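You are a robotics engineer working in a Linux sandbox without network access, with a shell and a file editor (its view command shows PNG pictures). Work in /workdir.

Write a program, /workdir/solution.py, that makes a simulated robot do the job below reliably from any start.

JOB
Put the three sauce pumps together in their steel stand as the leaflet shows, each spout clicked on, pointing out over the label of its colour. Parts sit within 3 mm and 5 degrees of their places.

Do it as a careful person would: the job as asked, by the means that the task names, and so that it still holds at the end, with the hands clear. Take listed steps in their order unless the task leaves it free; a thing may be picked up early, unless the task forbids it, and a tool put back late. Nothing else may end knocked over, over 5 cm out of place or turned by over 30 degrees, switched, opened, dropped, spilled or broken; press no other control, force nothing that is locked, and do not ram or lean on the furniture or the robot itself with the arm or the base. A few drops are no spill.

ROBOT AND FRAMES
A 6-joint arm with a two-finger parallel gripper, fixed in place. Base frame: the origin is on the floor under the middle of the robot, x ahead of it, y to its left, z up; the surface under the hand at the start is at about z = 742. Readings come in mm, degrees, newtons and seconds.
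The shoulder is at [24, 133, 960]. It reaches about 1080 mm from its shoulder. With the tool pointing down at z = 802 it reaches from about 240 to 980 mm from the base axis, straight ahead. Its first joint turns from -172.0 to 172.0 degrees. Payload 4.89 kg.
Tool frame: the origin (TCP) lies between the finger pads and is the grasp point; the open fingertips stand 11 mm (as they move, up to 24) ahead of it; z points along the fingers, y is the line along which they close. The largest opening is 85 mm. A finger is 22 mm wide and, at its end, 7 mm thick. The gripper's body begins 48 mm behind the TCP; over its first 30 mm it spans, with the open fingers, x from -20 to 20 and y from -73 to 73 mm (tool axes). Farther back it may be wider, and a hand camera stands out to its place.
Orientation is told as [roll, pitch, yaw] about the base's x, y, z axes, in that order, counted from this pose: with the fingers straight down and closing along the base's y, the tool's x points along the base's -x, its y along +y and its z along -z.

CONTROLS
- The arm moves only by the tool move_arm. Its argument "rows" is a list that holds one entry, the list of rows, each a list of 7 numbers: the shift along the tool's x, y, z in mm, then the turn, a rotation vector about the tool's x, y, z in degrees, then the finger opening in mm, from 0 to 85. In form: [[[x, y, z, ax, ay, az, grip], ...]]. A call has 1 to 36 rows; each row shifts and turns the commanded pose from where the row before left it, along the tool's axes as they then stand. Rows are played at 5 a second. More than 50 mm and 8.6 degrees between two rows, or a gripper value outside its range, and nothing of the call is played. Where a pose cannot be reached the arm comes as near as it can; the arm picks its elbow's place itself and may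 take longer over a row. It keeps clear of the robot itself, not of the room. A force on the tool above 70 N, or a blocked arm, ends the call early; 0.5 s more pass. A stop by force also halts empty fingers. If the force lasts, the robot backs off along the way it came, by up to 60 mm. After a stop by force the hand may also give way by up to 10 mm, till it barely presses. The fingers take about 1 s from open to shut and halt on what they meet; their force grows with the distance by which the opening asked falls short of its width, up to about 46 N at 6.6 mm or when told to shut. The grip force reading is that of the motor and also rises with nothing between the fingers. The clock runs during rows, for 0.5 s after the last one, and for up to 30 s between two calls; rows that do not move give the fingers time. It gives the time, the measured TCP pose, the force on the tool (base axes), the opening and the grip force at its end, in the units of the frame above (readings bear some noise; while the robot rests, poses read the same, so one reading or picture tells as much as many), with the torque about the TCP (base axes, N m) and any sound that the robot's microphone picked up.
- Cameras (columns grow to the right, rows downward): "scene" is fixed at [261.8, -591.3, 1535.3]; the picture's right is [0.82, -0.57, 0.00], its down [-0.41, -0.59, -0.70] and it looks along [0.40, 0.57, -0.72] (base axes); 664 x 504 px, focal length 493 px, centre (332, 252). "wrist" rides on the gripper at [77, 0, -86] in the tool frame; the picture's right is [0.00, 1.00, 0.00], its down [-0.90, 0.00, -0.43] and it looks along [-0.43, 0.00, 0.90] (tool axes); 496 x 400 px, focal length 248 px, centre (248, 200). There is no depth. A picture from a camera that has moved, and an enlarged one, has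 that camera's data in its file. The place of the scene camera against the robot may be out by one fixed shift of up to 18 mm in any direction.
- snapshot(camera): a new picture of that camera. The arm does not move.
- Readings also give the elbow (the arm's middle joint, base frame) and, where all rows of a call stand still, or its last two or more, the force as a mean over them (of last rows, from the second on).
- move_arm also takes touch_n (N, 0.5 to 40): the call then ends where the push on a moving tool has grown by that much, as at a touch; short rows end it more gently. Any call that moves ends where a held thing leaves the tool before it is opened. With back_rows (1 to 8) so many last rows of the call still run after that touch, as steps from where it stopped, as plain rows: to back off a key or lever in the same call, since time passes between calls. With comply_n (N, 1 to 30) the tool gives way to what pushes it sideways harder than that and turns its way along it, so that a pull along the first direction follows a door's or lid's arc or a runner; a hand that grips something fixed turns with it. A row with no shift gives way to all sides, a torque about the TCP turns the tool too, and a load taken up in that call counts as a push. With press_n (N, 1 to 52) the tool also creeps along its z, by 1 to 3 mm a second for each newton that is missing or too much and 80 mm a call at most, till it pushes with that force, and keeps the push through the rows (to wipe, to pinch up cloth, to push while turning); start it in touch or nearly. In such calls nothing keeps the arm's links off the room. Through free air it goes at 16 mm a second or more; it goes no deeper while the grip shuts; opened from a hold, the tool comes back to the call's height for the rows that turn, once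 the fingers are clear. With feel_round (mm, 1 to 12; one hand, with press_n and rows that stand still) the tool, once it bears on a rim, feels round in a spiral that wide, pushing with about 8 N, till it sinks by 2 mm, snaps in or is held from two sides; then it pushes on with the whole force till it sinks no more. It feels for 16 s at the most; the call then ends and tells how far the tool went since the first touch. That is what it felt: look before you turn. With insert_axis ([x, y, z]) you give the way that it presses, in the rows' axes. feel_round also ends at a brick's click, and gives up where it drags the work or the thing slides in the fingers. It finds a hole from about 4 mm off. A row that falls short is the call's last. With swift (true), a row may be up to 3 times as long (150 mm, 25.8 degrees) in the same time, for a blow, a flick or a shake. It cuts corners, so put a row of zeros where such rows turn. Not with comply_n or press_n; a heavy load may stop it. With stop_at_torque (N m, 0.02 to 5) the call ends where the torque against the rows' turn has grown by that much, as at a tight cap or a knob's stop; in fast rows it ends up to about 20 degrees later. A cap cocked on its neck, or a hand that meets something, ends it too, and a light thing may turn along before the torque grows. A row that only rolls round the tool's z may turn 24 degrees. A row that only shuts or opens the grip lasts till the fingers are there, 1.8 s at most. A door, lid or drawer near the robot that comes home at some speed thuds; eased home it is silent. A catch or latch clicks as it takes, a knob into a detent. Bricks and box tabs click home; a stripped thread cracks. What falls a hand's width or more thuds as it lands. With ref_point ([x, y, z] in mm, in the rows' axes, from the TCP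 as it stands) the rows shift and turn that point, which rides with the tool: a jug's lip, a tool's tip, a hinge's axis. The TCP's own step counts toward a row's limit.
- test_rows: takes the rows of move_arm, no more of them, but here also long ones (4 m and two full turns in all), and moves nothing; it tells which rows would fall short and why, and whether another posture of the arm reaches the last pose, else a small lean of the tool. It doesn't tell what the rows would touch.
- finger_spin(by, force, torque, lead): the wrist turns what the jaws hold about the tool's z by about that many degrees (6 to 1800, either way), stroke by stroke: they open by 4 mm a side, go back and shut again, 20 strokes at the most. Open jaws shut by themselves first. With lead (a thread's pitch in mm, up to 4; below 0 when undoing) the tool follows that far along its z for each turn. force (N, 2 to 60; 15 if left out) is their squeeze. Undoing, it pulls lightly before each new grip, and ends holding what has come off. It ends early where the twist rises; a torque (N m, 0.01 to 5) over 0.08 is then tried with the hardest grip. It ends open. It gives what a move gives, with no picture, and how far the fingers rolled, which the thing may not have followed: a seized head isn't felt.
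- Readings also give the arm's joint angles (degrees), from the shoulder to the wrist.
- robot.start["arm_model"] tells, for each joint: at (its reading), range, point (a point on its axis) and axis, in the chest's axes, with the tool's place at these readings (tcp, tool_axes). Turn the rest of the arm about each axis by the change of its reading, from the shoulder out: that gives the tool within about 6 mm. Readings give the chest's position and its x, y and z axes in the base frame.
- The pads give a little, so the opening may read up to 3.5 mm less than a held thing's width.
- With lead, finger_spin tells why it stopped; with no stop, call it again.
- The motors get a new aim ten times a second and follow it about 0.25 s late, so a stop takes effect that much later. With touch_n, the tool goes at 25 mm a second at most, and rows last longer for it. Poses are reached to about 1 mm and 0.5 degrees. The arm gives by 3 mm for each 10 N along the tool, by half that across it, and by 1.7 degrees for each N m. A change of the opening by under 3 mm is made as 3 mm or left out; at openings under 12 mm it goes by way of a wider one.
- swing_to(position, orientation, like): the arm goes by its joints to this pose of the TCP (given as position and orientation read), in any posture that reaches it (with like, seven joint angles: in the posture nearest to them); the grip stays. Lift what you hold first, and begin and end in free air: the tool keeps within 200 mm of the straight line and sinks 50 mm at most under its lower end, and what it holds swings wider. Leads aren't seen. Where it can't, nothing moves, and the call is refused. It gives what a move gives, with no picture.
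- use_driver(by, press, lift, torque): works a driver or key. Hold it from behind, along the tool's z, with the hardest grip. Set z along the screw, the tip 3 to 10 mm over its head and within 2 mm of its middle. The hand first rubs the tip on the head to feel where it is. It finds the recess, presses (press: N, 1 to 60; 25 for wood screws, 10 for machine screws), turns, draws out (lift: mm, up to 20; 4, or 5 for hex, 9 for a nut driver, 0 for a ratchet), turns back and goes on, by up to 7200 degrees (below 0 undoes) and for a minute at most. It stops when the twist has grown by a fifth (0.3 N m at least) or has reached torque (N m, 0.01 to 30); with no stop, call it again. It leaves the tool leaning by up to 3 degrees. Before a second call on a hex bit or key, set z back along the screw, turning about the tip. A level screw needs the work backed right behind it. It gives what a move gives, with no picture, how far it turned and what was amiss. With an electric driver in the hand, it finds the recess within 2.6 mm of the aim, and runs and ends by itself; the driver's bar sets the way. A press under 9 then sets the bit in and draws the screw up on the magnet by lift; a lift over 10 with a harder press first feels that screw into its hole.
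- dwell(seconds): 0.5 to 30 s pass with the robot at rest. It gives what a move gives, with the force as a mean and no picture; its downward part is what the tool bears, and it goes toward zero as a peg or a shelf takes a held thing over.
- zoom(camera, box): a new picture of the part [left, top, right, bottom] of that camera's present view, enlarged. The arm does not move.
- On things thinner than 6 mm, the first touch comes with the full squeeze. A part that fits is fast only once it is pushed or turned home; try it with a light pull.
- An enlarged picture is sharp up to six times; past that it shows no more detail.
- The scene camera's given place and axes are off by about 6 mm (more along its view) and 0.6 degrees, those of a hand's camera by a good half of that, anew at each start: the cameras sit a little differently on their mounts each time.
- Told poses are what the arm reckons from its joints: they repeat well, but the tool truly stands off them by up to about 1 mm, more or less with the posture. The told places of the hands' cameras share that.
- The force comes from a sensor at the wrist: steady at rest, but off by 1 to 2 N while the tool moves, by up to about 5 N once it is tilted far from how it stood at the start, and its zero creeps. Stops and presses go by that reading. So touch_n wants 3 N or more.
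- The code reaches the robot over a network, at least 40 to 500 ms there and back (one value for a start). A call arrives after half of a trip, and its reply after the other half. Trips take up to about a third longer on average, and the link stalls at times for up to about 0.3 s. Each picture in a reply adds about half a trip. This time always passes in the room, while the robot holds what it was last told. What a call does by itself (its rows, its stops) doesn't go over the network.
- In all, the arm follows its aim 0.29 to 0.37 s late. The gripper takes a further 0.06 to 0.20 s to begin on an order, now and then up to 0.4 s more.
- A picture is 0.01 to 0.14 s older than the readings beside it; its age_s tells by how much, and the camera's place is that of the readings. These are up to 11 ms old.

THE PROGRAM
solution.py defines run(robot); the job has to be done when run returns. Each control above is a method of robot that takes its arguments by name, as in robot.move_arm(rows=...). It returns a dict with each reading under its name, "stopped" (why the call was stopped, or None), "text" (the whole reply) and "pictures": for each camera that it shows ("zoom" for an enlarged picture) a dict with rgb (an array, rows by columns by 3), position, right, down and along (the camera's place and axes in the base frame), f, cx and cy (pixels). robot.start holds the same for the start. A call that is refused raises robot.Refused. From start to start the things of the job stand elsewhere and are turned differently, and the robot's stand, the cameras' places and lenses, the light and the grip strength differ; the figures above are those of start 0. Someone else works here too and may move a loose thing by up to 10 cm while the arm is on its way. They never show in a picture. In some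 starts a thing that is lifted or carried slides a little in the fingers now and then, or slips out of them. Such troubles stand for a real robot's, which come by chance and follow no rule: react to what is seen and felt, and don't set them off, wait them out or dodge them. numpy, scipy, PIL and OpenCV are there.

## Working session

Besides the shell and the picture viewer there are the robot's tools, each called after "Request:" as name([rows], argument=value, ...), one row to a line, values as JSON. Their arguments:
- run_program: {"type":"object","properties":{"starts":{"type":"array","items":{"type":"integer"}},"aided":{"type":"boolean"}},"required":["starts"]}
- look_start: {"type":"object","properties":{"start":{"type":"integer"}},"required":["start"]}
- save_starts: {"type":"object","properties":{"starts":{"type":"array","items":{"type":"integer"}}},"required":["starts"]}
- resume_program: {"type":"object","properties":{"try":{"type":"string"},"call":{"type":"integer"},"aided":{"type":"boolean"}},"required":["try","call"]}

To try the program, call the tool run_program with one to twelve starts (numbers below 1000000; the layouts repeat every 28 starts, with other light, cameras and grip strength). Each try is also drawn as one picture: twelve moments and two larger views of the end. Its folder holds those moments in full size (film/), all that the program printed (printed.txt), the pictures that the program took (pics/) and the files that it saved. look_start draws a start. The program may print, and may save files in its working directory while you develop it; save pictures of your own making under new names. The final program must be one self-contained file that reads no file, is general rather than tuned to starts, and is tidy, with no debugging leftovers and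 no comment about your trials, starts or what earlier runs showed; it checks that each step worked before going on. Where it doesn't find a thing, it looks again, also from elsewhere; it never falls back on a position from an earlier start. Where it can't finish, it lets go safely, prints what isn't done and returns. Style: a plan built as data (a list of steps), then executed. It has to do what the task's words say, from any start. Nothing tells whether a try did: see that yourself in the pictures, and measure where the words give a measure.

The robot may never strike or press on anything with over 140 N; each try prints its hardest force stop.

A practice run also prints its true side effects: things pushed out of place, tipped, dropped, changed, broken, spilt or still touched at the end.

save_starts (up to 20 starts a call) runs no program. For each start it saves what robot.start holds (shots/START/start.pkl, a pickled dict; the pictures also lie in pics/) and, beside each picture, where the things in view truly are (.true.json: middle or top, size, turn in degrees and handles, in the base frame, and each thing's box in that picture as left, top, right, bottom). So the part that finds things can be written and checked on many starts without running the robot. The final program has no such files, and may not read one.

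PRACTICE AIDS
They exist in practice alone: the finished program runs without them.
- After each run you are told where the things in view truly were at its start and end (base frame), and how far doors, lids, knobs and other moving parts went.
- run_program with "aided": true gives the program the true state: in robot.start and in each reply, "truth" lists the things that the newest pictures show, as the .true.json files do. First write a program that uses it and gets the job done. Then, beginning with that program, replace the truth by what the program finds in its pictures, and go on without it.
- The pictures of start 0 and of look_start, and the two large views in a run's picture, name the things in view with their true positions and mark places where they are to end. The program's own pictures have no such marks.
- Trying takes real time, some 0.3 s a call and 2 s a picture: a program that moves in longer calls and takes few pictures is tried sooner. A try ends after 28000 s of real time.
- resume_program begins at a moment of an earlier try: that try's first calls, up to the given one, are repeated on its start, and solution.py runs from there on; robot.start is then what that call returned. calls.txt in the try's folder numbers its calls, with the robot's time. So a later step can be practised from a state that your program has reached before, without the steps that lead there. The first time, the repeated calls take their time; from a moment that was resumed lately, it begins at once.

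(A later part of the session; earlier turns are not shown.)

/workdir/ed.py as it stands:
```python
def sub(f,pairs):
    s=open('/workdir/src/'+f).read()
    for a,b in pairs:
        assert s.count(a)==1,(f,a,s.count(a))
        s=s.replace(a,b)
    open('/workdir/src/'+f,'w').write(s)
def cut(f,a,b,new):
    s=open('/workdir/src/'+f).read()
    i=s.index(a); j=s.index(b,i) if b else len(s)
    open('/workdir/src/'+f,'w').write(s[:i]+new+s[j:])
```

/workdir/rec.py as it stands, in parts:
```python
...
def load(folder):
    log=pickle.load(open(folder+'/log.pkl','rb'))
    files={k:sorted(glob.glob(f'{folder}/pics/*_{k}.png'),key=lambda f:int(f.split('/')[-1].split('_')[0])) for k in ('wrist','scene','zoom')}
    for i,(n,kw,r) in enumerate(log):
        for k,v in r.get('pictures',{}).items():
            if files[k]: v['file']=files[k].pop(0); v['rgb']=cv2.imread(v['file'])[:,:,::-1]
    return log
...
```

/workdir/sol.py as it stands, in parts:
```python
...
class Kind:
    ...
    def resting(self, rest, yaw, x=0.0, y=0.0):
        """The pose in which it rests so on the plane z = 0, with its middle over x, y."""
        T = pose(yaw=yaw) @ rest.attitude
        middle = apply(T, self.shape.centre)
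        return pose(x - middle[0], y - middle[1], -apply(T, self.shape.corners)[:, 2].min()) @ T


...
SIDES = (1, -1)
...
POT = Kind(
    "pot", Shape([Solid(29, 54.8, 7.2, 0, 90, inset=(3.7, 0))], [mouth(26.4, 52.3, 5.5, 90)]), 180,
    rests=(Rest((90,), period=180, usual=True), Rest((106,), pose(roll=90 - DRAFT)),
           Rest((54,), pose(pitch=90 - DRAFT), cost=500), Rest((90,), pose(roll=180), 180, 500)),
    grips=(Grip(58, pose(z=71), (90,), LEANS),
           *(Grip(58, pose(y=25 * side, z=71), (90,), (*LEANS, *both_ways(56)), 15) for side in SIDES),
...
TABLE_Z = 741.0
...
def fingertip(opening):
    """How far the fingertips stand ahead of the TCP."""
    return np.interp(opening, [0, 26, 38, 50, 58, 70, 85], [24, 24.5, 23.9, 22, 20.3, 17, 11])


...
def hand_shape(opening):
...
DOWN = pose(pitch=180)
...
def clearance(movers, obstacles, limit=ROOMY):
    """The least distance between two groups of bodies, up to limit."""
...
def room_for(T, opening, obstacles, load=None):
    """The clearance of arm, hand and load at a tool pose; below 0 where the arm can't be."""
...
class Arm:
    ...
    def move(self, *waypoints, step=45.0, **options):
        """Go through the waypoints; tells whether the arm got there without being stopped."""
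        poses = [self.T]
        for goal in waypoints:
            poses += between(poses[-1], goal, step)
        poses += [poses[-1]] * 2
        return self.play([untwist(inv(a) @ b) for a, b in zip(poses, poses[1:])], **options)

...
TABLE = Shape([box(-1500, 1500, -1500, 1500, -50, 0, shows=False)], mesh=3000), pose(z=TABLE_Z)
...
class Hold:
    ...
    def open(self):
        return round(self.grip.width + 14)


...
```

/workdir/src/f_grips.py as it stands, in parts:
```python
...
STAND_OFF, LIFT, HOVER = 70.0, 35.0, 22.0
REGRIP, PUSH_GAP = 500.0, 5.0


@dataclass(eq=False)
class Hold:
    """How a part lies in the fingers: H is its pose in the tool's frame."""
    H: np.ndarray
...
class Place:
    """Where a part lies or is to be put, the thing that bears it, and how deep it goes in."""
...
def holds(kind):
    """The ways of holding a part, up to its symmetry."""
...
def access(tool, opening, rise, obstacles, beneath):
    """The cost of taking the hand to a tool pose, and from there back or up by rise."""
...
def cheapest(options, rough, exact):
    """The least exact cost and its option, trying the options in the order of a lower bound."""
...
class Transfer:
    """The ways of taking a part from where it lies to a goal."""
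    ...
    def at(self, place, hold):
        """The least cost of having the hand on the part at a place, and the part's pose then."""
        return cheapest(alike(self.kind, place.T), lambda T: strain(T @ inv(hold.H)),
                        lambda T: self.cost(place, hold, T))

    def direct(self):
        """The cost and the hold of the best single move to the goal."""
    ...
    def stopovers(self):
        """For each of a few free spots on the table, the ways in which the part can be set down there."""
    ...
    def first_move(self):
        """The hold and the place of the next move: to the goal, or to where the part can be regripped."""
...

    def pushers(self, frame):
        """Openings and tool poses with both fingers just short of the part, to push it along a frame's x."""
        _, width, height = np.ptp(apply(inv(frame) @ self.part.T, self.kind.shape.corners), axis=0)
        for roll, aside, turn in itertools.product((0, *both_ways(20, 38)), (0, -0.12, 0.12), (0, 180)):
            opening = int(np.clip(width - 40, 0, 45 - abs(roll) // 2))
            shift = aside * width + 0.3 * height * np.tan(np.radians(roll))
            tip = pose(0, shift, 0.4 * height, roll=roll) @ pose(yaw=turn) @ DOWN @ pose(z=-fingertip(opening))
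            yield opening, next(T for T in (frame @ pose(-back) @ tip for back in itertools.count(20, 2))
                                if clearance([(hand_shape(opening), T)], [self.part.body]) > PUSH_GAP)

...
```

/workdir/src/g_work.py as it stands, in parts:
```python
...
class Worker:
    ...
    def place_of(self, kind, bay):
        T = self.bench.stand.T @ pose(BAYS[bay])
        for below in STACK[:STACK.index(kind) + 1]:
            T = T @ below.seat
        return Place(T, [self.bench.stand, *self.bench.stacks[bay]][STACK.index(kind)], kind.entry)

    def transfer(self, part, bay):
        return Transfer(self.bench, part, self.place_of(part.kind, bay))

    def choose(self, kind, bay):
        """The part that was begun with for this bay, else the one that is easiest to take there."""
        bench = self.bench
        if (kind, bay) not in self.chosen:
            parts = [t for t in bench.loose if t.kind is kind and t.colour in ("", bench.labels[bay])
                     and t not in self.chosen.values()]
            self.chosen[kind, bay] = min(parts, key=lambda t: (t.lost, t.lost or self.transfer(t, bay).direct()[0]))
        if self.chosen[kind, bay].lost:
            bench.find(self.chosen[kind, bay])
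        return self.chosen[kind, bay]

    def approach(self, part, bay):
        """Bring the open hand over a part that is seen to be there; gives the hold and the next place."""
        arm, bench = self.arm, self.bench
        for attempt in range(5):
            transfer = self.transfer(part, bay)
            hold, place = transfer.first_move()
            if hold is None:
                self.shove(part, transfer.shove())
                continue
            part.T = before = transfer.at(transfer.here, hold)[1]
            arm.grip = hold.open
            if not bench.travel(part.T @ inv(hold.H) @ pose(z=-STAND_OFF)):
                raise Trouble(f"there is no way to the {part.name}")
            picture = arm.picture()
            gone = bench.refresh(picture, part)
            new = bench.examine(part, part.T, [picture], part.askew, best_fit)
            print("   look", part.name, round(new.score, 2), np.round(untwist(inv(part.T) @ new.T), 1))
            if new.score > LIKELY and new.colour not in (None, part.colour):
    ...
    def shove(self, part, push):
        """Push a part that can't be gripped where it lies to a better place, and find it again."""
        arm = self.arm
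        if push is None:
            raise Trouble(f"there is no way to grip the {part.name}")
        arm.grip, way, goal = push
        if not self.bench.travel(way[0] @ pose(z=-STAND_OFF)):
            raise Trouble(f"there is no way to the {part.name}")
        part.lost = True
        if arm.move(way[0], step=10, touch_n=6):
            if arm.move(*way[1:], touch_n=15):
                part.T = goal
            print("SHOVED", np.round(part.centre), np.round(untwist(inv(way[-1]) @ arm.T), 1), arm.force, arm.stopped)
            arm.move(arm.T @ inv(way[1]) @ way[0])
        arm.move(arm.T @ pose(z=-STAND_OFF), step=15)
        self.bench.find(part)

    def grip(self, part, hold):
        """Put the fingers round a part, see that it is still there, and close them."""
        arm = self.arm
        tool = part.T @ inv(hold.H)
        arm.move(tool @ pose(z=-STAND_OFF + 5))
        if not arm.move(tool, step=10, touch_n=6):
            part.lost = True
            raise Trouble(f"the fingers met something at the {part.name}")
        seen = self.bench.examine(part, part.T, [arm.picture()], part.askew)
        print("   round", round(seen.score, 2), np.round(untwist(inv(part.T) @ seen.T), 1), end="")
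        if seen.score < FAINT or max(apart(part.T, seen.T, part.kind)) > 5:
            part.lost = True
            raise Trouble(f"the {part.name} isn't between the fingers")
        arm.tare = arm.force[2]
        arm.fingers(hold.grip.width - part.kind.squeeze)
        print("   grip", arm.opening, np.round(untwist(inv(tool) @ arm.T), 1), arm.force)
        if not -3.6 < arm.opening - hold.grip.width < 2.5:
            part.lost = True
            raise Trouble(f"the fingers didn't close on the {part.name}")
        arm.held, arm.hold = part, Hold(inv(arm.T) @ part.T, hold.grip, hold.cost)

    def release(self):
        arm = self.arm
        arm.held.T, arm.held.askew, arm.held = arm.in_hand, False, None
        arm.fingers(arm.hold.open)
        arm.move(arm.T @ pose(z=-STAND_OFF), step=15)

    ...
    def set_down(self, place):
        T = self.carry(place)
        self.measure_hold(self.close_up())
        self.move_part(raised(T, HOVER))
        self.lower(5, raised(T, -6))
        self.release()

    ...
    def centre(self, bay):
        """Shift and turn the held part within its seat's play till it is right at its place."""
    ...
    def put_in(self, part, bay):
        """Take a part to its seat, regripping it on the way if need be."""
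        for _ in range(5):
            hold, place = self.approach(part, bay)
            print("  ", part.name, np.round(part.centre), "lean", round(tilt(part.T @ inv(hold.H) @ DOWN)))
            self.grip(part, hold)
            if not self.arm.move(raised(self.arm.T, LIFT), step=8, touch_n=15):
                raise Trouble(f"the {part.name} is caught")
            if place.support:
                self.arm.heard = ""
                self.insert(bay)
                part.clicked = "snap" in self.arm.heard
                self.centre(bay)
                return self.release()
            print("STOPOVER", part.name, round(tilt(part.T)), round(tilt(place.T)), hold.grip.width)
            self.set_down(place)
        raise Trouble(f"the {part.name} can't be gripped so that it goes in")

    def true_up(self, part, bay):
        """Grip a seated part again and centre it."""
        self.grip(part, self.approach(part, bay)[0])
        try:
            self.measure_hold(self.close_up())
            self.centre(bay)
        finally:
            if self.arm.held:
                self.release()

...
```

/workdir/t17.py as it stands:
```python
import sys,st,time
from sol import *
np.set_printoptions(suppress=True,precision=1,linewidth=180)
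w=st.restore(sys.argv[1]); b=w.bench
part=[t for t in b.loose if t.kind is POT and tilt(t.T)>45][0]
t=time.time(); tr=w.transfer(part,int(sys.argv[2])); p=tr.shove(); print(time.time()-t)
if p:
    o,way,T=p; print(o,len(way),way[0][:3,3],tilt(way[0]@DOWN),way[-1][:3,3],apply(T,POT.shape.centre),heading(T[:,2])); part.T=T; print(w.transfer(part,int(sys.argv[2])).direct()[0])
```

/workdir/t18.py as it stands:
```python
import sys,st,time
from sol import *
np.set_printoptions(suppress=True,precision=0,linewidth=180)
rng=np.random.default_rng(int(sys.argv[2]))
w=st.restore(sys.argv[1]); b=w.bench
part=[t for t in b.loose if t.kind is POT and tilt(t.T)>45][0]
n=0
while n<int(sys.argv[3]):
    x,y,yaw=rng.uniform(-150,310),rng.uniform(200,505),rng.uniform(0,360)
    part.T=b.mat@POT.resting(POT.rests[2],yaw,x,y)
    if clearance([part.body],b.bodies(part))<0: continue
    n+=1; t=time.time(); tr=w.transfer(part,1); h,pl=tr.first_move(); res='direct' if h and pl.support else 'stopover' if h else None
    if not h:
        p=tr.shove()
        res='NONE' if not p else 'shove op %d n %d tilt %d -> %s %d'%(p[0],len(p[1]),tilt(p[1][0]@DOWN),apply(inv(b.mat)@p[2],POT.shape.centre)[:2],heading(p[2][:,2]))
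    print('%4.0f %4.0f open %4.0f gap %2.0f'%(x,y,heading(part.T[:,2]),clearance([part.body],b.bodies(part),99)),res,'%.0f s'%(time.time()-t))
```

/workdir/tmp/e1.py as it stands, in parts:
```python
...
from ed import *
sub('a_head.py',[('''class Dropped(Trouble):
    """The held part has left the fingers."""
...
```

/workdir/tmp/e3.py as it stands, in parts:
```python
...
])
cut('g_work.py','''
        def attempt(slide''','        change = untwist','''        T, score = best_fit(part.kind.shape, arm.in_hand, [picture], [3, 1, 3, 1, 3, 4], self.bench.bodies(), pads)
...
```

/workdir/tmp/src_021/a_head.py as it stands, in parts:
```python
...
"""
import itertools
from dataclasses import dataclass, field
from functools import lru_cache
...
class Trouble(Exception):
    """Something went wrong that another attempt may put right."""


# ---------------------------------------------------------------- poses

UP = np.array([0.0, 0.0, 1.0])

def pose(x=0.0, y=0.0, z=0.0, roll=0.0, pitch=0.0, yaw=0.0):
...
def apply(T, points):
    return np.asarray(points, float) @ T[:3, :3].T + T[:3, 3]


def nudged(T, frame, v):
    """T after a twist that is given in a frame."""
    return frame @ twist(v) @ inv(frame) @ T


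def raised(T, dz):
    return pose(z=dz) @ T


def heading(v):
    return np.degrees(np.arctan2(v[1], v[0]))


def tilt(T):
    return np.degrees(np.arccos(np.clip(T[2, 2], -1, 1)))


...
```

Request:
resume_program(try="021_start13", call=60, aided=true)

```text
start 13: the program ran to its end; ended at 423 s after 66 calls; force stops 0; side effects: none; picture: runs/024_start13/film.png
truly, at the start (base frame, mm): sauce pump stand middle [441.0, -86.0, 766.0], turned -176.0 degrees; sauce pot middle [693.0, -63.0, 786.0], turned 172.0 degrees; pump lid middle [570.0, 127.0, 755.0], turned 110.0 degrees; pump barrel middle [650.0, -213.0, 796.0], turned -149.0 degrees; pump plunger middle [598.0, -401.0, 798.0], turned -89.0 degrees; sauce pot middle [744.0, 229.0, 786.0], turned -119.0 degrees; pump lid middle [358.0, 127.0, 753.0], turned 75.0 degrees; pump barrel middle [568.0, -253.0, 796.0], turned -74.0 degrees; pump plunger middle [660.0, -399.0, 798.0], turned -89.0 degrees; sauce pot middle [729.0, 349.0, 786.0], turned 114.0 degrees; pump lid middle [421.0, 251.0, 754.0], turned -107.0 degrees; pump barrel middle [621.0, 7.0, 796.0], turned 174.0 degrees; pump plunger middle [722.0, -398.0, 798.0], turned -89.0 degrees; red spout middle [509.0, -348.0, 755.0], turned -97.0 degrees; yellow spout middle [468.0, -415.0, 755.0], turned -91.0 degrees; brown spout middle [492.0, -227.0, 755.0], turned -30.0 degrees
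truly, at the end (base frame, mm): sauce pump stand middle [441.0, -86.0, 766.0], turned -176.0 degrees; sauce pot middle [356.0, -91.0, 793.0], turned -176.0 degrees; pump lid middle [570.0, 127.0, 755.0], turned 110.0 degrees; pump barrel middle [650.0, -213.0, 796.0], turned -149.0 degrees; pump plunger middle [598.0, -401.0, 798.0], turned -89.0 degrees; sauce pot middle [526.0, -79.0, 794.0], turned -176.0 degrees; pump lid middle [358.0, 127.0, 753.0], turned 75.0 degrees; pump barrel middle [568.0, -253.0, 796.0], turned -74.0 degrees; pump plunger middle [660.0, -399.0, 798.0], turned -89.0 degrees; sauce pot middle [441.0, -85.0, 794.0], turned -177.0 degrees; pump lid middle [421.0, 251.0, 754.0], turned -107.0 degrees; pump barrel middle [621.0, 7.0, 796.0], turned 174.0 degrees; pump plunger middle [722.0, -398.0, 798.0], turned -89.0 degrees; red spout middle [509.0, -348.0, 755.0], turned -97.0 degrees; yellow spout middle [468.0, -415.0, 755.0], turned -91.0 degrees; brown spout middle [492.0, -227.0, 755.0], turned -30.0 degrees
SHOVED [693. 443. 767.] [-23.3 -15.7 -12.3   0.   -9.3  11.6] [-0.1  2.4  1.3] stopped in row 11: the force on the tool changed by as much as was asked; the com
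SEARCH pot [626. 415. 767.] 0.68 [626. 416. 768.] 88 0.69 False
SHOVED [583. 428. 768.] [-0.2 -0.1  0.6  0.2  0.4 -0. ] [ 0.1 -0.3  0.6] None
SEARCH pot [585. 426. 768.] 0.69 [585. 426. 768.] 88 0.64 False
   look pot 0.71 [ 0.9  0.9  2.4  0.2 -1.2 -0.4]
   pot [582. 426. 768.] lean 53
   round 0.67 [-0.2 -1.4 -1.  -0.3  0.2 -0.2]   grip 3.1 [ 0.4 -0.   0.2  0.   0.4 -0. ] [0.3 0.3 0.5]
   hand 0.81 [-0.5  0.2  0.1  0.3 -1.  -0.2]
   support stand 0.72 [-1.5 -0.1 -0. ]; off 1.2
   lower 1.8 [-0.4  0.5  1.3] [0.7 0.3]
   centre [-0.7 -0.3] 0.2 [-0.4  0.5  1.3]   centre [-0.6 -0.3] 0.2 [-0.5  0.4  0.6]   centre [0.4 0.8] -0.3 [-0.1  0.3  0.5]   centre [ 0.1 -0.3] 0.2 [ 0.4 -1.
   sits pot 0.78 [-0.5  0.2  1.2] [ 0.8 -0.1 -0.2]
   look pot 0.85 [ 0.5 -0.4  0.1 -0.5  0.2 -0.2]
   pot [694. -62. 786.] lean 0
   round 0.76 [ 0.1  0.1  0.1 -0.1  0.  -0. ]   grip 57.7 [-0.2 -0.6 -0.1 -0.   0.2  0.2] [-0.3  0.3  1.1]
   hand 0.73 [-0.5 -0.2 -1.3  0.1 -0.3  0. ]
   support stand 0.42 [ 0.2 -0.   0. ]; off 2.4
   lower 1.4 [-0.7  0.4  1.9] [0.4 0.5]
   centre [-0.4 -0.5] 0.1 [-0.7  0.4  1.9]   centre [0.2 0.3] 0.1 [-0.2  0.  -0.5]
   sits pot 0.87 [-0.1 -0.4  1.1] [-0.3 -0.  -0.1]
left []
```

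Request:
resume_program(try="021_start23", call=76, aided=true)

```text
start 23: the program ran to its end; ended at 342 s after 34 calls; force stops 0; side effects: none; picture: runs/025_start23/film.png
truly, at the start (base frame, mm): sauce pump stand middle [607.0, -105.0, 766.0], turned 72.0 degrees; sauce pot middle [718.0, 112.0, 786.0], turned -94.0 degrees; pump lid middle [466.0, 108.0, 755.0], turned -75.0 degrees; pump barrel middle [519.0, -317.0, 796.0], turned 153.0 degrees; pump plunger middle [616.0, -402.0, 798.0], turned -92.0 degrees; sauce pot middle [778.0, 229.0, 786.0], turned -59.0 degrees; pump lid middle [508.0, 208.0, 755.0], turned -77.0 degrees; pump barrel middle [752.0, -92.0, 796.0], turned -141.0 degrees; pump plunger middle [678.0, -404.0, 798.0], turned -92.0 degrees; sauce pot middle [796.0, 338.0, 786.0], turned -93.0 degrees; pump lid middle [452.0, 365.0, 754.0], turned -59.0 degrees; pump barrel middle [393.0, -185.0, 794.0], turned -13.0 degrees; pump plunger middle [739.0, -407.0, 798.0], turned -92.0 degrees; red spout middle [538.0, -399.0, 755.0], turned -176.0 degrees; yellow spout middle [371.0, -366.0, 754.0], turned -48.0 degrees; brown spout middle [422.0, -8.0, 754.0], turned -26.0 degrees
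truly, at the end (base frame, mm): sauce pump stand middle [607.0, -105.0, 766.0], turned 72.0 degrees; sauce pot middle [580.0, -186.0, 794.0], turned -108.0 degrees; pump lid middle [466.0, 108.0, 755.0], turned -75.0 degrees; pump barrel middle [519.0, -317.0, 796.0], turned 153.0 degrees; pump plunger middle [616.0, -402.0, 798.0], turned -92.0 degrees; sauce pot middle [606.0, -104.0, 794.0], turned -108.0 degrees; pump lid middle [508.0, 208.0, 755.0], turned -77.0 degrees; pump barrel middle [752.0, -92.0, 796.0], turned -141.0 degrees; pump plunger middle [678.0, -404.0, 798.0], turned -92.0 degrees; sauce pot middle [536.0, 409.0, 767.0], turned -70.0 degrees; pump lid middle [438.0, 363.0, 754.0], turned -68.0 degrees; pump barrel middle [393.0, -185.0, 794.0], turned -13.0 degrees; pump plunger middle [739.0, -407.0, 798.0], turned -92.0 degrees; red spout middle [538.0, -399.0, 755.0], turned -176.0 degrees; yellow spout middle [371.0, -366.0, 754.0], turned -48.0 degrees; brown spout middle [422.0, -8.0, 754.0], turned -26.0 degrees
SHOVED [730. 353. 768.] [ 0.3  0.2  0.6  0.3 -0.2 -0. ] [0.4 0.5 0.3] None
SEARCH pot [673. 412. 768.] 0.73 [673. 411. 768.] 87 0.69 False
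SHOVED [619. 345. 768.] [ 1.1 -0.1 -0.2 -0.1 -0.1 -0.2] [0.3 0.4 0.4] None
SEARCH pot [536. 412. 768.] 0.66 [536. 411. 768.] 87 0.73 False
Trouble (fit the pot of pump 3): there is no way to grip the pot.
Trouble (fit the pot of pump 3): there is no way to grip the pot.
Trouble (fit the pot of pump 3): there is no way to grip the pot.
Trouble (fit the pot of pump 3): there is no way to grip the pot.
Trouble (fit the pot of pump 3): there is no way to grip the pot.
Trouble (fit the pot of pump 3): there is no way to grip the pot.
left ['fit the pot of pump 3']
```

```bash
cd /workdir && python - <<'E'
from ed import *
cut('f_grips.py','    def pushers(self',None,'''    def pushers(self, frame, way):
        """Openings and tool poses to push the part along a frame's x, with one finger well out to turn it."""
        _, width, height = np.ptp(apply(inv(frame) @ self.part.T, self.kind.shape.corners), axis=0)
        for roll, turn in itertools.product((0, -20, 20, -38), (0, 180)):
            opening = int(np.clip(width - 40, 0, 45 - abs(roll) // 2))
            outer = pose(0, -0.42 * width * way, 0.4 * height - 0.2 * roll, roll=roll * way)
            tip = outer @ pose(y=(opening / 2 + 7) * way, yaw=turn) @ DOWN @ pose(z=-fingertip(opening))
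            yield opening, next(T for T in (frame @ pose(-back) @ tip for back in itertools.count(20, 2))
                                if clearance([(hand_shape(opening), T)], [self.part.body]) > PUSH_GAP)

    def shove(self):
        """The opening and the tool poses that push the part to where it can be gripped, and its pose there.

        With two fingers on its side, a part follows the hand along a gentle arc.
        """
        start, shape, bodies = self.part.T, self.kind.shape, self.bench.bodies(self.part)
        along = heading(start[:, np.argmin(abs(start[2, :3]))])
        tight, pushes = clearance([(shape, start)], bodies, 6) - 3, []
        for side, way in itertools.product((0, 90, 180, 270), SIDES):
            frame = pose(*self.part.centre[:2], TABLE_Z, yaw=along + side)
            hands = [(opening, T) for opening, T in self.pushers(frame, way)
                     if access(T, opening, LIFT, bodies, [TABLE]) < np.inf]
            for strides in STRIDES if hands else ():
                moves = [pose()]
                for _ in range(18):
                    onward = (nudged(moves[-1], moves[-1] @ frame, [15, y * way, 0, 0, 0, turn * way])
                              for y, turn in strides)
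                    moves += itertools.islice((M for M in onward
                                               if clearance([(shape, M @ start)], bodies) > tight), 1)
                pushes += [(moves[:n], frame, hands) for n in range(4, len(moves) + 1, 3)]

        def handled(moves, frame, hands):
            for opening, tool in hands:
                poses = [M @ nudged(tool, frame, [PUSH_GAP, 0, 0, 0, 0, 0]) for M in moves]
                if all(room_for(T, opening, bodies) > 2 for T in poses[::-1]):
                    return opening, [tool, *poses], moves[-1] @ start
            return None

        def cost(push):
            there = Place(push[0][-1] @ start)
            taking = cheapest(holds(self.kind), lambda h: h.cost, lambda h: h.cost + self.at(there, h)[0])[0]
            return len(push[0]) + taking if taking < np.inf and handled(*push) else np.inf

        push = cheapest(pushes, lambda push: len(push[0]), cost)[1]
        return push and handled(*push)
''')
sub('f_grips.py',[('REGRIP, PUSH_GAP = 500.0, 5.0\n','''REGRIP, PUSH_GAP = 500.0, 5.0

# Ways to push a part: for each 15 mm ahead, its drift and its turn. The first that has room is taken.
STRIDES = ([(-2.0, 7.0), (3.3, 3.4), (3.3, 0.0)], [(3.3, 3.4), (3.3, 0.0)], [(0.0, 0.0)])
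''')])
sub('g_work.py',[
('''    def approach(self, part, bay):
        """Bring the open hand over a part that is seen to be there; gives the hold and the next place."""
''','''    def approach(self, part, goal):
        """Bring the open hand over a part that is seen to be there; gives the hold and the next place."""
'''),
('''            transfer = self.transfer(part, bay)
            hold, place = transfer.first_move()
            if hold is None:
                self.shove(part, transfer.shove())
                continue
''','''            transfer = Transfer(bench, part, goal())
            hold, place = transfer.first_move()
            if hold is None:
                raise Stuck(f"there is no way to grip the {part.name}")
'''),
('''        if push is None:
            raise Trouble(f"there is no way to grip the {part.name}")
''',''),
('''    def grip(self, part, hold):
''','''    def free(self, part):
        """Make a part grippable: push it to a better place, or else set one of its neighbours aside."""
        bench = self.bench
        push = Transfer(bench, part, Place(part.T)).shove()
        if push:
            return self.shove(part, push)
        gaps = {t: clearance([t.body], [part.body], 200) for t in bench.loose if t is not part and not t.lost}
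        for thing in sorted((t for t in gaps if gaps[t] < 200), key=gaps.get):
            for places in Transfer(bench, thing, Place(thing.T)).stopovers()[:1]:
                with contextlib.suppress(Stuck):
                    print("ASIDE", thing.name)
                    return self.set_down(self.pick_up(thing, lambda: places[0]))
        raise Trouble(f"the {part.name} can't be got at")

    def grip(self, part, hold):
'''),
('''    def release(self):
''','''    def pick_up(self, part, goal):
        """Lift a part that is bound for the place goal(); gives the place where it is to go first."""
        hold, place = self.approach(part, goal)
        print("  ", part.name, np.round(part.centre), "lean", round(tilt(part.T @ inv(hold.H) @ DOWN)))
        self.grip(part, hold)
        if not self.arm.move(raised(self.arm.T, LIFT), step=8, touch_n=15):
            raise Trouble(f"the {part.name} is caught")
        return place

    def release(self):
'''),
('''        for _ in range(5):
            hold, place = self.approach(part, bay)
            print("  ", part.name, np.round(part.centre), "lean", round(tilt(part.T @ inv(hold.H) @ DOWN)))
            self.grip(part, hold)
            if not self.arm.move(raised(self.arm.T, LIFT), step=8, touch_n=15):
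                raise Trouble(f"the {part.name} is caught")
''','''        for _ in range(7):
            try:
                place = self.pick_up(part, lambda: self.place_of(part.kind, bay))
            except Stuck:
                self.free(part)
                continue
'''),
('round(tilt(place.T)), hold.grip.width)','round(tilt(place.T)))'),
('self.grip(part, self.approach(part, bay)[0])','self.grip(part, self.approach(part, lambda: self.place_of(part.kind, bay))[0])'),
('''    def transfer(self, part, bay):
        return Transfer(self.bench, part, self.place_of(part.kind, bay))

''',''),
('''            self.chosen[kind, bay] = min(parts, key=lambda t: (t.lost, t.lost or self.transfer(t, bay).direct()[0]))
''','''            goal = self.place_of(kind, bay)
            self.chosen[kind, bay] = min(parts, key=lambda t: (t.lost, t.lost or Transfer(bench, t, goal).direct()[0]))
''')])
sub('a_head.py',[('import itertools\n','import contextlib\nimport itertools\n'),
('''    """Something went wrong that another attempt may put right."""
''','''    """Something went wrong that another attempt may put right."""


class Stuck(Trouble):
    """A part can't be gripped where it lies."""
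''')])
E
grep -n "seated = " src/f_grips.py
sh build.sh; sed -i 's/w.transfer(part,\([^)]*)\?\))/Transfer(b,part,w.place_of(POT,\1))/g' t17.py t18.py; grep -n Transfer t17.py t18.py
python t17.py tmp/state/s23.pkl 2; python t17.py tmp/state/s13.pkl 1; python t18.py tmp/state/s23.pkl 1 25 > tmp/a.txt & python t18.py tmp/state/s13.pkl 2 25 > tmp/b.txt; wait; cat tmp/a.txt tmp/b.txt | grep -v "direct\|stopover"
```

```text
97:        seated = norm((part.T - goal.T)[:2, 3]) < 10
t17.py:6:t=time.time(); tr=Transfer(b,part,w.place_of(POT,int(sys.argv[2]))); p=tr.shove(); print(time.time()-t)
t17.py:8:    o,way,T=p; print(o,len(way),way[0][:3,3],tilt(way[0]@DOWN),way[-1][:3,3],apply(T,POT.shape.centre),heading(T[:,2])); part.T=T; print(Transfer(b,part,w.place_of(POT,int(sys.argv[2]))).direct()[0])
t18.py:12:    n+=1; t=time.time(); tr=Transfer(b,part,w.place_of(POT,1)); h,pl=tr.first_move(); res='direct' if h and pl.support else 'stopover' if h else None
1.7123687267303467
35 11 [876.  410.  782.8] 19.999999999999993 [704.8 414.6 782.8] [683.2 348.7 767.6] 155.54246113374654
130.80258333698356
1.1646523475646973
   2  440 open  109 gap 46 shove op 35 n 8 tilt 19 -> [ 45. 363.] 150 3 s
 207  387 open  -30 gap 79 shove op 45 n 8 tilt 0 -> [139. 444.] -71 2 s
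 212  258 open  -71 gap 68 shove op 45 n 5 tilt 0 -> [197. 301.] -92 4 s
 181  455 open  101 gap 37 shove op 35 n 11 tilt 19 -> [ 71. 386.] 164 2 s
 -37  434 open   76 gap 16 shove op 45 n 20 tilt 0 -> [ 54. 233.] -49 2 s
 232  219 open  -63 gap 21 shove op 45 n 14 tilt 0 -> [ 52. 232.] -103 2 s
 249  393 open  -68 gap 51 shove op 45 n 5 tilt 0 -> [232. 435.] -89 2 s
   7  366 open   71 gap 54 shove op 45 n 14 tilt 0 -> [ 44. 189.] 111 3 s
 308  274 open   92 gap  7 NONE 1 s
 152  371 open   54 gap 25 shove op 45 n 17 tilt 0 -> [-60. 303.] 3 3 s
 241  397 open  146 gap 45 shove op 45 n 5 tilt 0 -> [284. 382.] 156 2 s
 232  352 open -111 gap 13 shove op 35 n 11 tilt 19 -> [279. 478.] -110 2 s
   6  359 open   78 gap 79 shove op 45 n 11 tilt 0 -> [-66. 255.] 18 3 s
 135  354 open  -22 gap 15 shove op 45 n 8 tilt 0 -> [ 60. 401.] -64 3 s
  83  494 open   82 gap  0 NONE 2 s
 167  369 open   15 gap 34 shove op 45 n 11 tilt 0 -> [ 38. 381.] -47 2 s
 -53  334 open  109 gap 39 shove op 45 n 5 tilt 0 -> [-39. 291.] 129 3 s
 109  435 open   23 gap 45 shove op 45 n 11 tilt 0 -> [-20. 429.] -39 2 s
 266  464 open  -74 gap 26 NONE 1 s
```

```bash
cd /workdir && python - <<'E'
from ed import *
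cut('f_grips.py','    def pushers(self',None,'''    def pushers(self, frame, way, outward):
        """Openings and tool poses to push the part along a frame's x; one finger is outward, to turn it one way."""
        _, width, height = np.ptp(apply(inv(frame) @ self.part.T, self.kind.shape.corners), axis=0)
        for roll, turn in itertools.product((0, -20, 20, -38), (0, 180)):
            opening = int(np.clip(width - 40, 0, 45 - abs(roll) // 2))
            outer = pose(0, -outward * width * way, 0.4 * height - 0.2 * roll, roll=roll * way)
            tip = outer @ pose(y=(opening / 2 + 7) * way, yaw=turn) @ DOWN @ pose(z=-fingertip(opening))
            yield opening, next(T for T in (frame @ pose(-back) @ tip for back in itertools.count(20, 2))
                                if clearance([(hand_shape(opening), T)], [self.part.body]) > PUSH_GAP)

    def pushes(self):
        """The motions in which two fingers on its side can push the part, and the hands that can begin them."""
        start, shape, bodies = self.part.T, self.kind.shape, self.bench.bodies(self.part)
        along = heading(start[:, np.argmin(abs(start[2, :3]))])
        tight = clearance([(shape, start)], bodies, 6) - 3
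        for side, way, (outward, strides) in itertools.product((0, 90, 180, 270), SIDES, PUSHES):
            frame, moves = pose(*self.part.centre[:2], TABLE_Z, yaw=along + side), [pose()]
            hands = [(opening, T) for opening, T in self.pushers(frame, way, outward)
                     if access(T, opening, LIFT, bodies, [TABLE]) < np.inf]
            for _ in range(18 if hands else 0):
                onward = (nudged(moves[-1], moves[-1] @ frame, [15, y * way, 0, 0, 0, turn * way])
                          for y, turn in strides)
                moves += itertools.islice((M for M in onward if clearance([(shape, M @ start)], bodies) > tight), 1)
            yield from ((moves[:n], frame, hands) for n in range(4, len(moves) + 1, 3))

    def shove(self):
        """The best push to where the part can be gripped, or else has more room; or None.

        Gives the opening, the tool poses, and the pose that the part is to have then.
        """
        start, shape, bodies = self.part.T, self.kind.shape, self.bench.bodies(self.part)
        room = clearance([(shape, start)], bodies, 100)

        def handled(moves, frame, hands):
            for opening, tool in hands:
                poses = [M @ nudged(tool, frame, [PUSH_GAP, 0, 0, 0, 0, 0]) for M in moves]
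                if all(room_for(T, opening, bodies) > 2 for T in poses[::-1]):
                    return opening, [tool, *poses], moves[-1] @ start
            return None

        def cost(push):
            there = Place(push[0][-1] @ start)
            taking = cheapest(holds(self.kind), lambda h: h.cost, lambda h: h.cost + self.at(there, h)[0])[0]
            gain = clearance([(shape, there.T)], bodies, 100) - room
            least = min(taking, 2 * REGRIP - 2 * gain if gain > 12 else np.inf)
            return len(push[0]) + least if least < np.inf and handled(*push) else np.inf

        push = cheapest(self.pushes(), lambda push: len(push[0]), cost)[1]
        return push and handled(*push)
''')
cut('f_grips.py','# Ways to push a part','\n\n@dataclass','''# Ways to push a part: how far out the outer finger bears (a share of its width), and strides.
# A stride is the part's drift and turn on 15 mm ahead; the first one that has room is taken.
TIGHT, GENTLE, ASLANT, STRAIGHT = (-2.0, 7.0), (3.3, 3.4), (3.3, 0.0), (0.0, 0.0)
PUSHES = ((0.42, (TIGHT, GENTLE, ASLANT)), (0.42, (GENTLE, ASLANT)), (0.2, (ASLANT,)), (0.2, (STRAIGHT,)))
''')
E
sh build.sh
python t17.py tmp/state/s23.pkl 2; python t17.py tmp/state/s13.pkl 1; python t18.py tmp/state/s23.pkl 1 25 > tmp/a.txt & python t18.py tmp/state/s13.pkl 2 25 > tmp/b.txt; wait; cat tmp/a.txt tmp/b.txt | grep -v "direct\|stopover"
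```

```text
2.985905885696411
35 11 [876.  410.  782.8] 19.999999999999993 [704.8 414.6 782.8] [683.2 348.7 767.6] 155.54246113374654
130.80258333698356
2.700047254562378
26 11 [768.  461.6 780. ] 38.00000000000001 [650.7 379.5 780. ] [580.6 363.  767.4] 113.08525682041756
inf
   2  440 open  109 gap 46 shove op 35 n 8 tilt 19 -> [ 45. 363.] 150 5 s
 207  387 open  -30 gap 79 shove op 45 n 8 tilt 0 -> [139. 444.] -71 4 s
 212  258 open  -71 gap 68 shove op 45 n 5 tilt 0 -> [197. 301.] -92 6 s
 181  455 open  101 gap 37 shove op 35 n 11 tilt 19 -> [ 71. 386.] 164 3 s
 -37  434 open   76 gap 16 shove op 45 n 20 tilt 0 -> [ 54. 233.] -49 4 s
 232  219 open  -63 gap 21 shove op 45 n 14 tilt 0 -> [ 52. 232.] -103 4 s
 249  393 open  -68 gap 51 shove op 45 n 5 tilt 0 -> [232. 435.] -89 3 s
   7  366 open   71 gap 54 shove op 45 n 14 tilt 0 -> [ 44. 189.] 111 5 s
 308  274 open   92 gap  7 shove op 35 n 8 tilt 19 -> [292. 183.] 92 3 s
 152  371 open   54 gap 25 shove op 45 n 17 tilt 0 -> [-60. 303.] 3 4 s
 241  397 open  146 gap 45 shove op 45 n 5 tilt 0 -> [284. 382.] 156 4 s
 232  352 open -111 gap 13 shove op 35 n 8 tilt 19 -> [292. 420.] -130 3 s
   6  359 open   78 gap 79 shove op 45 n 11 tilt 0 -> [-66. 255.] 18 5 s
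 135  354 open  -22 gap 15 shove op 45 n 8 tilt 0 -> [ 60. 401.] -64 5 s
  83  494 open   82 gap  0 shove op 35 n 14 tilt 19 -> [-83. 425.] 122 4 s
 167  369 open   15 gap 34 shove op 45 n 11 tilt 0 -> [ 38. 381.] -47 4 s
 -53  334 open  109 gap 39 shove op 45 n 5 tilt 0 -> [-39. 291.] 129 5 s
 109  435 open   23 gap 45 shove op 45 n 11 tilt 0 -> [-20. 429.] -39 4 s
 266  464 open  -74 gap 26 NONE 2 s
```

Request:
resume_program(try="021_start23", call=76, aided=true)

```text
start 23: the program ran to its end; ended at 1032 s after 208 calls; force stops 0; side effects: none; picture: runs/026_start23/film.png
truly, at the start (base frame, mm): sauce pump stand middle [607.0, -105.0, 766.0], turned 72.0 degrees; sauce pot middle [718.0, 112.0, 786.0], turned -94.0 degrees; pump lid middle [466.0, 108.0, 755.0], turned -75.0 degrees; pump barrel middle [519.0, -317.0, 796.0], turned 153.0 degrees; pump plunger middle [616.0, -402.0, 798.0], turned -92.0 degrees; sauce pot middle [778.0, 229.0, 786.0], turned -59.0 degrees; pump lid middle [508.0, 208.0, 755.0], turned -77.0 degrees; pump barrel middle [752.0, -92.0, 796.0], turned -141.0 degrees; pump plunger middle [678.0, -404.0, 798.0], turned -92.0 degrees; sauce pot middle [796.0, 338.0, 786.0], turned -93.0 degrees; pump lid middle [452.0, 365.0, 754.0], turned -59.0 degrees; pump barrel middle [393.0, -185.0, 794.0], turned -13.0 degrees; pump plunger middle [739.0, -407.0, 798.0], turned -92.0 degrees; red spout middle [538.0, -399.0, 755.0], turned -176.0 degrees; yellow spout middle [371.0, -366.0, 754.0], turned -48.0 degrees; brown spout middle [422.0, -8.0, 754.0], turned -26.0 degrees
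truly, at the end (base frame, mm): sauce pump stand middle [607.0, -104.0, 766.0], turned 72.0 degrees; sauce pot middle [580.0, -185.0, 794.0], turned -108.0 degrees; pump lid middle [466.0, 108.0, 755.0], turned -75.0 degrees; pump barrel middle [519.0, -317.0, 796.0], turned 153.0 degrees; pump plunger middle [616.0, -402.0, 798.0], turned -92.0 degrees; sauce pot middle [606.0, -104.0, 794.0], turned -108.0 degrees; pump lid middle [508.0, 208.0, 755.0], turned -77.0 degrees; pump barrel middle [752.0, -92.0, 796.0], turned -141.0 degrees; pump plunger middle [678.0, -404.0, 798.0], turned -92.0 degrees; sauce pot middle [634.0, -22.0, 794.0], turned -109.0 degrees; pump lid middle [452.0, 365.0, 754.0], turned -59.0 degrees; pump barrel middle [393.0, -185.0, 794.0], turned -13.0 degrees; pump plunger middle [739.0, -407.0, 798.0], turned -92.0 degrees; red spout middle [538.0, -399.0, 755.0], turned -176.0 degrees; yellow spout middle [371.0, -366.0, 754.0], turned -48.0 degrees; brown spout middle [422.0, -8.0, 754.0], turned -26.0 degrees
0.7  0.2  0.3 -0.3] [-0.4  0.7 -0.1] None
SEARCH pot [842. 370. 768.] 0.71 [842. 370. 768.] 88 0.72 False
SHOVED [648. 338. 768.] [ 0.4 -0.9 -0.5  0.1 -0.4 -0.1] [ 0.7 -0.1  0.8] None
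SEARCH pot [573. 408. 768.] 0.71 [573. 408. 768.] 87 0.71 False
SHOVED [782. 329. 768.] [-0.3  0.6 -1.   0.1 -0.3 -0.1] [-0.2  0.4  0. ] None
SEARCH pot [813. 390. 768.] 0.65 [813. 390. 768.] 87 0.75 False
SHOVED [654. 345. 768.] [-0.2 -0.4  0.4 -0.1 -0.5  0. ] [-0.4  0.5 -0.2] None
SEARCH pot [578. 413. 768.] 0.65 [578. 413. 768.] 87 0.69 False
SHOVED [578. 413. 768.] [-80.1 -83.4  28.5   0.6  12.7  35.8] [-0.6  2.7  0.3] stopped in row 2: the force on the tool changed by as much as was asked; the comm
SEARCH pot [576. 415. 768.] 0.76 [577. 414. 768.] 87 0.7 False
SHOVED [577. 414. 768.] [-78.9 -84.   28.7   0.3  13.2  36.6] [-1.1  3.2  1.4] stopped in row 2: the force on the tool changed by as much as was asked; the comm
SEARCH pot [576. 416. 768.] 0.75 [577. 415. 768.] 88 0.71 False
Trouble (fit the pot of pump 3): the pot can't be gripped so that it goes in.
SHOVED [577. 415. 768.] [-78.2 -83.7  29.4   0.5  13.2  36.5] [ 0.2  0.9 -0.4] stopped in row 2: the force on the tool changed by as much as was asked; the comm
SEARCH pot [577. 418. 768.] 0.74 [577. 417. 768.] 87 0.72 False
SHOVED [577. 417. 768.] [-75.8 -77.6  27.    0.4  11.9  32.9] [-0.3  1.5  0.2] stopped in row 3: the force on the tool changed by as much as was asked; the comm
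SEARCH pot [582. 419. 768.] 0.68 [582. 419. 768.] 87 0.72 False
SHOVED [710. 373. 768.] [ 0.1 -0.2  0.3 -0.   0.1  0.4] [0.6 0.6 0.8] None
SEARCH pot [705. 407. 768.] 0.72 [704. 407. 768.] 87 0.7 False
   look pot 0.65 [-0.2  0.5  0.3 -0.3  0.1 -0.9]
   pot [704. 406. 768.] lean 42
   round 0.73 [-0.2 -1.2 -0.5 -0.8  0.2  0.1]   grip 2.7 [-0.2  0.5  0.2  0.4 -0.1  0.1] [0.6 1.2 0.7]
Trouble (fit the pot of pump 3): the pot slipped out of the fingers.
SEARCH pot [845. 186. 761.] 0.76 [836. 193. 768.] 88 0.7 False
   look pot 0.67 [-0.1  0.1  0.5 -0.2  0.1  0.5]
   pot [835. 193. 768.] lean 43
   round 0.74 [-0.1  0.5  0.7  0.3  0.   0.5]   grip 2.7 [ 0.1  0.3 -0.   0.1 -0.4 -0.1] [1.  2.2 0.8]
   hand 0.78 [-0.3 -0.2 -0.9 -0.7  0.4  0. ]
   support stand 0.82 [0.9 0.1 0.2]; off 1.3
   lower 0.1 [-0.4 -1.   0.6] [-0.1 -0.8]
   centre [0.1 0.8] -0.0 [-0.4 -1.   0.6]   centre [0.1 1. ] -0.0 [-2.2 -2.7  1.2]   centre [0.2 1.1] -0.0 [-1.9 -6.3  1.2]   centre [0.2 1.1] -0.0 [-2.1 -6.8  
   sits pot 0.85 [ 0.9 -0.6 -0.5] [ 0.  -0.2 -0.4]
left []
```

Request:
resume_program(try="021_start13", call=60, aided=true)

```text
start 13: the program ran to its end; ended at 528 s after 100 calls; force stops 0; side effects: none; picture: runs/027_start13/film.png
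truly, at the start (base frame, mm): sauce pump stand middle [441.0, -86.0, 766.0], turned -176.0 degrees; sauce pot middle [693.0, -63.0, 786.0], turned 172.0 degrees; pump lid middle [570.0, 127.0, 755.0], turned 110.0 degrees; pump barrel middle [650.0, -213.0, 796.0], turned -149.0 degrees; pump plunger middle [598.0, -401.0, 798.0], turned -89.0 degrees; sauce pot middle [744.0, 229.0, 786.0], turned -119.0 degrees; pump lid middle [358.0, 127.0, 753.0], turned 75.0 degrees; pump barrel middle [568.0, -253.0, 796.0], turned -74.0 degrees; pump plunger middle [660.0, -399.0, 798.0], turned -89.0 degrees; sauce pot middle [729.0, 349.0, 786.0], turned 114.0 degrees; pump lid middle [421.0, 251.0, 754.0], turned -107.0 degrees; pump barrel middle [621.0, 7.0, 796.0], turned 174.0 degrees; pump plunger middle [722.0, -398.0, 798.0], turned -89.0 degrees; red spout middle [509.0, -348.0, 755.0], turned -97.0 degrees; yellow spout middle [468.0, -415.0, 755.0], turned -91.0 degrees; brown spout middle [492.0, -227.0, 755.0], turned -30.0 degrees
truly, at the end (base frame, mm): sauce pump stand middle [441.0, -86.0, 766.0], turned -176.0 degrees; sauce pot middle [356.0, -91.0, 793.0], turned -176.0 degrees; pump lid middle [570.0, 127.0, 755.0], turned 110.0 degrees; pump barrel middle [650.0, -213.0, 796.0], turned -149.0 degrees; pump plunger middle [598.0, -401.0, 798.0], turned -89.0 degrees; sauce pot middle [526.0, -79.0, 794.0], turned -176.0 degrees; pump lid middle [358.0, 127.0, 753.0], turned 75.0 degrees; pump barrel middle [568.0, -253.0, 796.0], turned -74.0 degrees; pump plunger middle [660.0, -399.0, 798.0], turned -89.0 degrees; sauce pot middle [441.0, -86.0, 794.0], turned -177.0 degrees; pump lid middle [421.0, 251.0, 754.0], turned -107.0 degrees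; pump barrel middle [621.0, 7.0, 796.0], turned 174.0 degrees; pump plunger middle [722.0, -398.0, 798.0], turned -89.0 degrees; red spout middle [509.0, -348.0, 755.0], turned -97.0 degrees; yellow spout middle [468.0, -415.0, 755.0], turned -91.0 degrees; brown spout middle [492.0, -227.0, 755.0], turned -30.0 degrees
SHOVED [581. 363. 767.] [ 0.  -0.   0.9 -0.2  0.2  0.1] [ 1.3 -0.2  2. ] None
SEARCH pot [574. 406. 768.] 0.74 [574. 405. 768.] 88 0.77 False
SHOVED [707. 375. 768.] [-1.   0.8  0.7 -0.3  0.2 -0.5] [-0.4  0.2  0.6] None
SEARCH pot [716. 406. 768.] 0.74 [716. 406. 768.] 88 0.75 False
SHOVED [716. 406. 768.] [-46.8 -42.9 -18.1   0.2  -8.5  21.4] [0.4 0.7 0.9] stopped in row 11: the force on the tool changed by as much as was asked; the comman
SEARCH pot [575. 418. 768.] 0.67 [575. 418. 768.] 88 0.69 False
SHOVED [609. 388. 768.] [-0.3  0.   0.2  0.1 -0.1  0.1] [ 0.8 -0.2  1.1] None
SEARCH pot [609. 412. 768.] 0.69 [609. 412. 768.] 88 0.69 False
   look pot 0.67 [ 0.2  0.9  2.   1.  -0.2  0.3]
   pot [607. 413. 768.] lean 54
   round 0.72 [ 0.  -1.8 -0.8 -1.3 -0.1 -0.1]   grip 2.8 [-0.1 -0.4  0.9 -0.1  0.2  0.2] [-0.3  0.7 -0.3]
   hand 0.78 [-1.   0.1  0.3  0.5  0.2  0.1]
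   support stand 0.7 [-1.5 -0.1 -0. ]; off 0.8
   lower 1.7 [ 0.3 -0.5  1.3] [-0.4  0.7]
   centre [ 0.4 -0.7] -0.0 [ 0.3 -0.5  1.3]   centre [ 0.4 -0.6] -0.1 [-0.3  0.1  0.3]   centre [0.3 0.5] -0.1 [-0.1  0.3  0.4]
   sits pot 0.86 [-0.5  0.8  0.5] [ 0.2  0.3 -0.1]
   look pot 0.89 [ 0.6 -0.4  0.1 -0.5  0.1 -0.2]
   pot [694. -63. 786.] lean 0
   round 0.78 [-0.2  0.   0.1 -0.1  0.1 -0.1]   grip 57.7 [ 0.1 -0.8 -0.3  0.1  0.2  0.1] [-0.1 -0.5  0.9]
   hand 0.74 [-0.4 -0.2 -1.   0.  -0.4 -0. ]
   support stand 0.47 [ 0.2 -0.   0. ]; off 1.9
   lower 1.4 [0.  0.4 0.8] [-0.9 -0.2]
   centre [0.9 0.2] 0.0 [0.  0.4 0.8]   centre [-0.5 -0.4] 0.0 [-0.8  0.   0.4]   centre [0.  0.6] 0.0 [-0.6  0.   0.3]
   sits pot 0.87 [-0.1 -0.3  1.1] [-0.2 -0.  -0.1]
left []
```

```bash
cd /workdir && python - <<'E'
import pickle,numpy as np
from sol import *
np.set_printoptions(suppress=True,precision=1,linewidth=180)
for run,stf in (('023_start13','s13'),('026_start23','s23'),('027_start13','s13')):
    mat=pickle.load(open(f'tmp/state/{stf}.pkl','rb'))['mat']
    log=pickle.load(open(f'runs/{run}/log.pkl','rb')); last=None; print(run)
    for i,(n,kw,r) in enumerate(log):
        if 'press_n' in kw or kw.get('touch_n')==15: print('    call',i,'turn',round(-np.array(kw['rows'][0])[:,5].sum()),'to',r['position'],r['ft_force'],r['wrist_torque'])
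        for t in r.get('truth') or []:
            if t['name']=='sauce pot' and t['middle'][2]<775:
                yaw=[v for k,v in t.items() if 'turn' in k][0]
                key=(tuple(np.round(t['middle'])),round(yaw))
                if key!=last:
                    last=key; T=POT.resting(POT.rests[2],yaw,*t['middle'][:2]); P=apply(inv(mat)@pose(z=741)@T,POT.shape.corners); P=P[P[:,2]<3]
                    print(i,np.array(t['middle']),yaw,'foot y from',round(P[:,1].min()),'to',round(P[:,1].max()))
E
```

```text
023_start13Traceback (most recent call last):
  File "<stdin>", line 10, in <module>
KeyError: 'middle'
```

```bash
cd /workdir && python - <<'E'
import pickle,numpy as np
from sol import *
np.set_printoptions(suppress=True,precision=1,linewidth=180)
log=pickle.load(open(f'runs/023_start13/log.pkl','rb'))
print([t for r in log[:12] for t in r[2].get('truth') or [] if t['name']=='sauce pot'][0])
E
cat judge.py | head -30
```

```text
{'name': 'sauce pot', 'centre': [693.0, -63.0, 786.0], 'size': [58.0, 110.0, 90.0], 'yaw': 172.0, 'tilt': 0, 'foot_top_z': [741.0, 831.0]}
import sys,pickle,numpy as np
Z={'pot':28,'lid':80,'barrel':53,'plunger':100.7,'spout':156}
def judge(log):
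    stand=None; last={}
    for n,k,r in log:
        T=r.get('truth') or []
        for t in T:
            if 'stand' in t['name']: stand=t
        if not stand: continue
        a=np.radians(stand['yaw']); R=np.array([[np.cos(a),np.sin(a)],[-np.sin(a),np.cos(a)]])
        for t in T:
            kind=t['name'].split()[-1]
            if kind not in Z: continue
            d=np.array(t['centre'])-stand['centre']; x,y=R@d[:2]
            bay=int(round(x/86.1))
            if abs(bay)>1 or abs(y)>60 or abs(d[2]-Z[kind])>8: continue
            y0={'pot':0,'lid':0,'barrel':-22.2,'plunger':-22.2,'spout':-44.8}[kind]
            last[kind,bay]=(x-86.1*bay,y-y0,d[2]-Z[kind],(t['yaw']-stand['yaw']+90)%180-90 if kind in('pot','lid','spout') else 0,t['tilt'])
    return last
def brief(log):
    last=judge(log); o=[]
    for k in Z:
        v=np.array([last[k,b] for b in(-1,0,1) if (k,b) in last])
        if len(v): o.append(f"{k[:3]} "+'/'.join('%.1f'%np.hypot(*r[:2]) for r in v)+f" z{abs(v[:,2]).max():.0f} a{abs(v[:,3:]).max():.0f}")
    return '; '.join(o)
if __name__=='__main__':
    for f in sys.argv[1:]:
        log=pickle.load(open(f+'/log.pkl','rb')); print(f[5:],'t%.0f'%log[-1][2].get('time_s',0),brief(log))
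```

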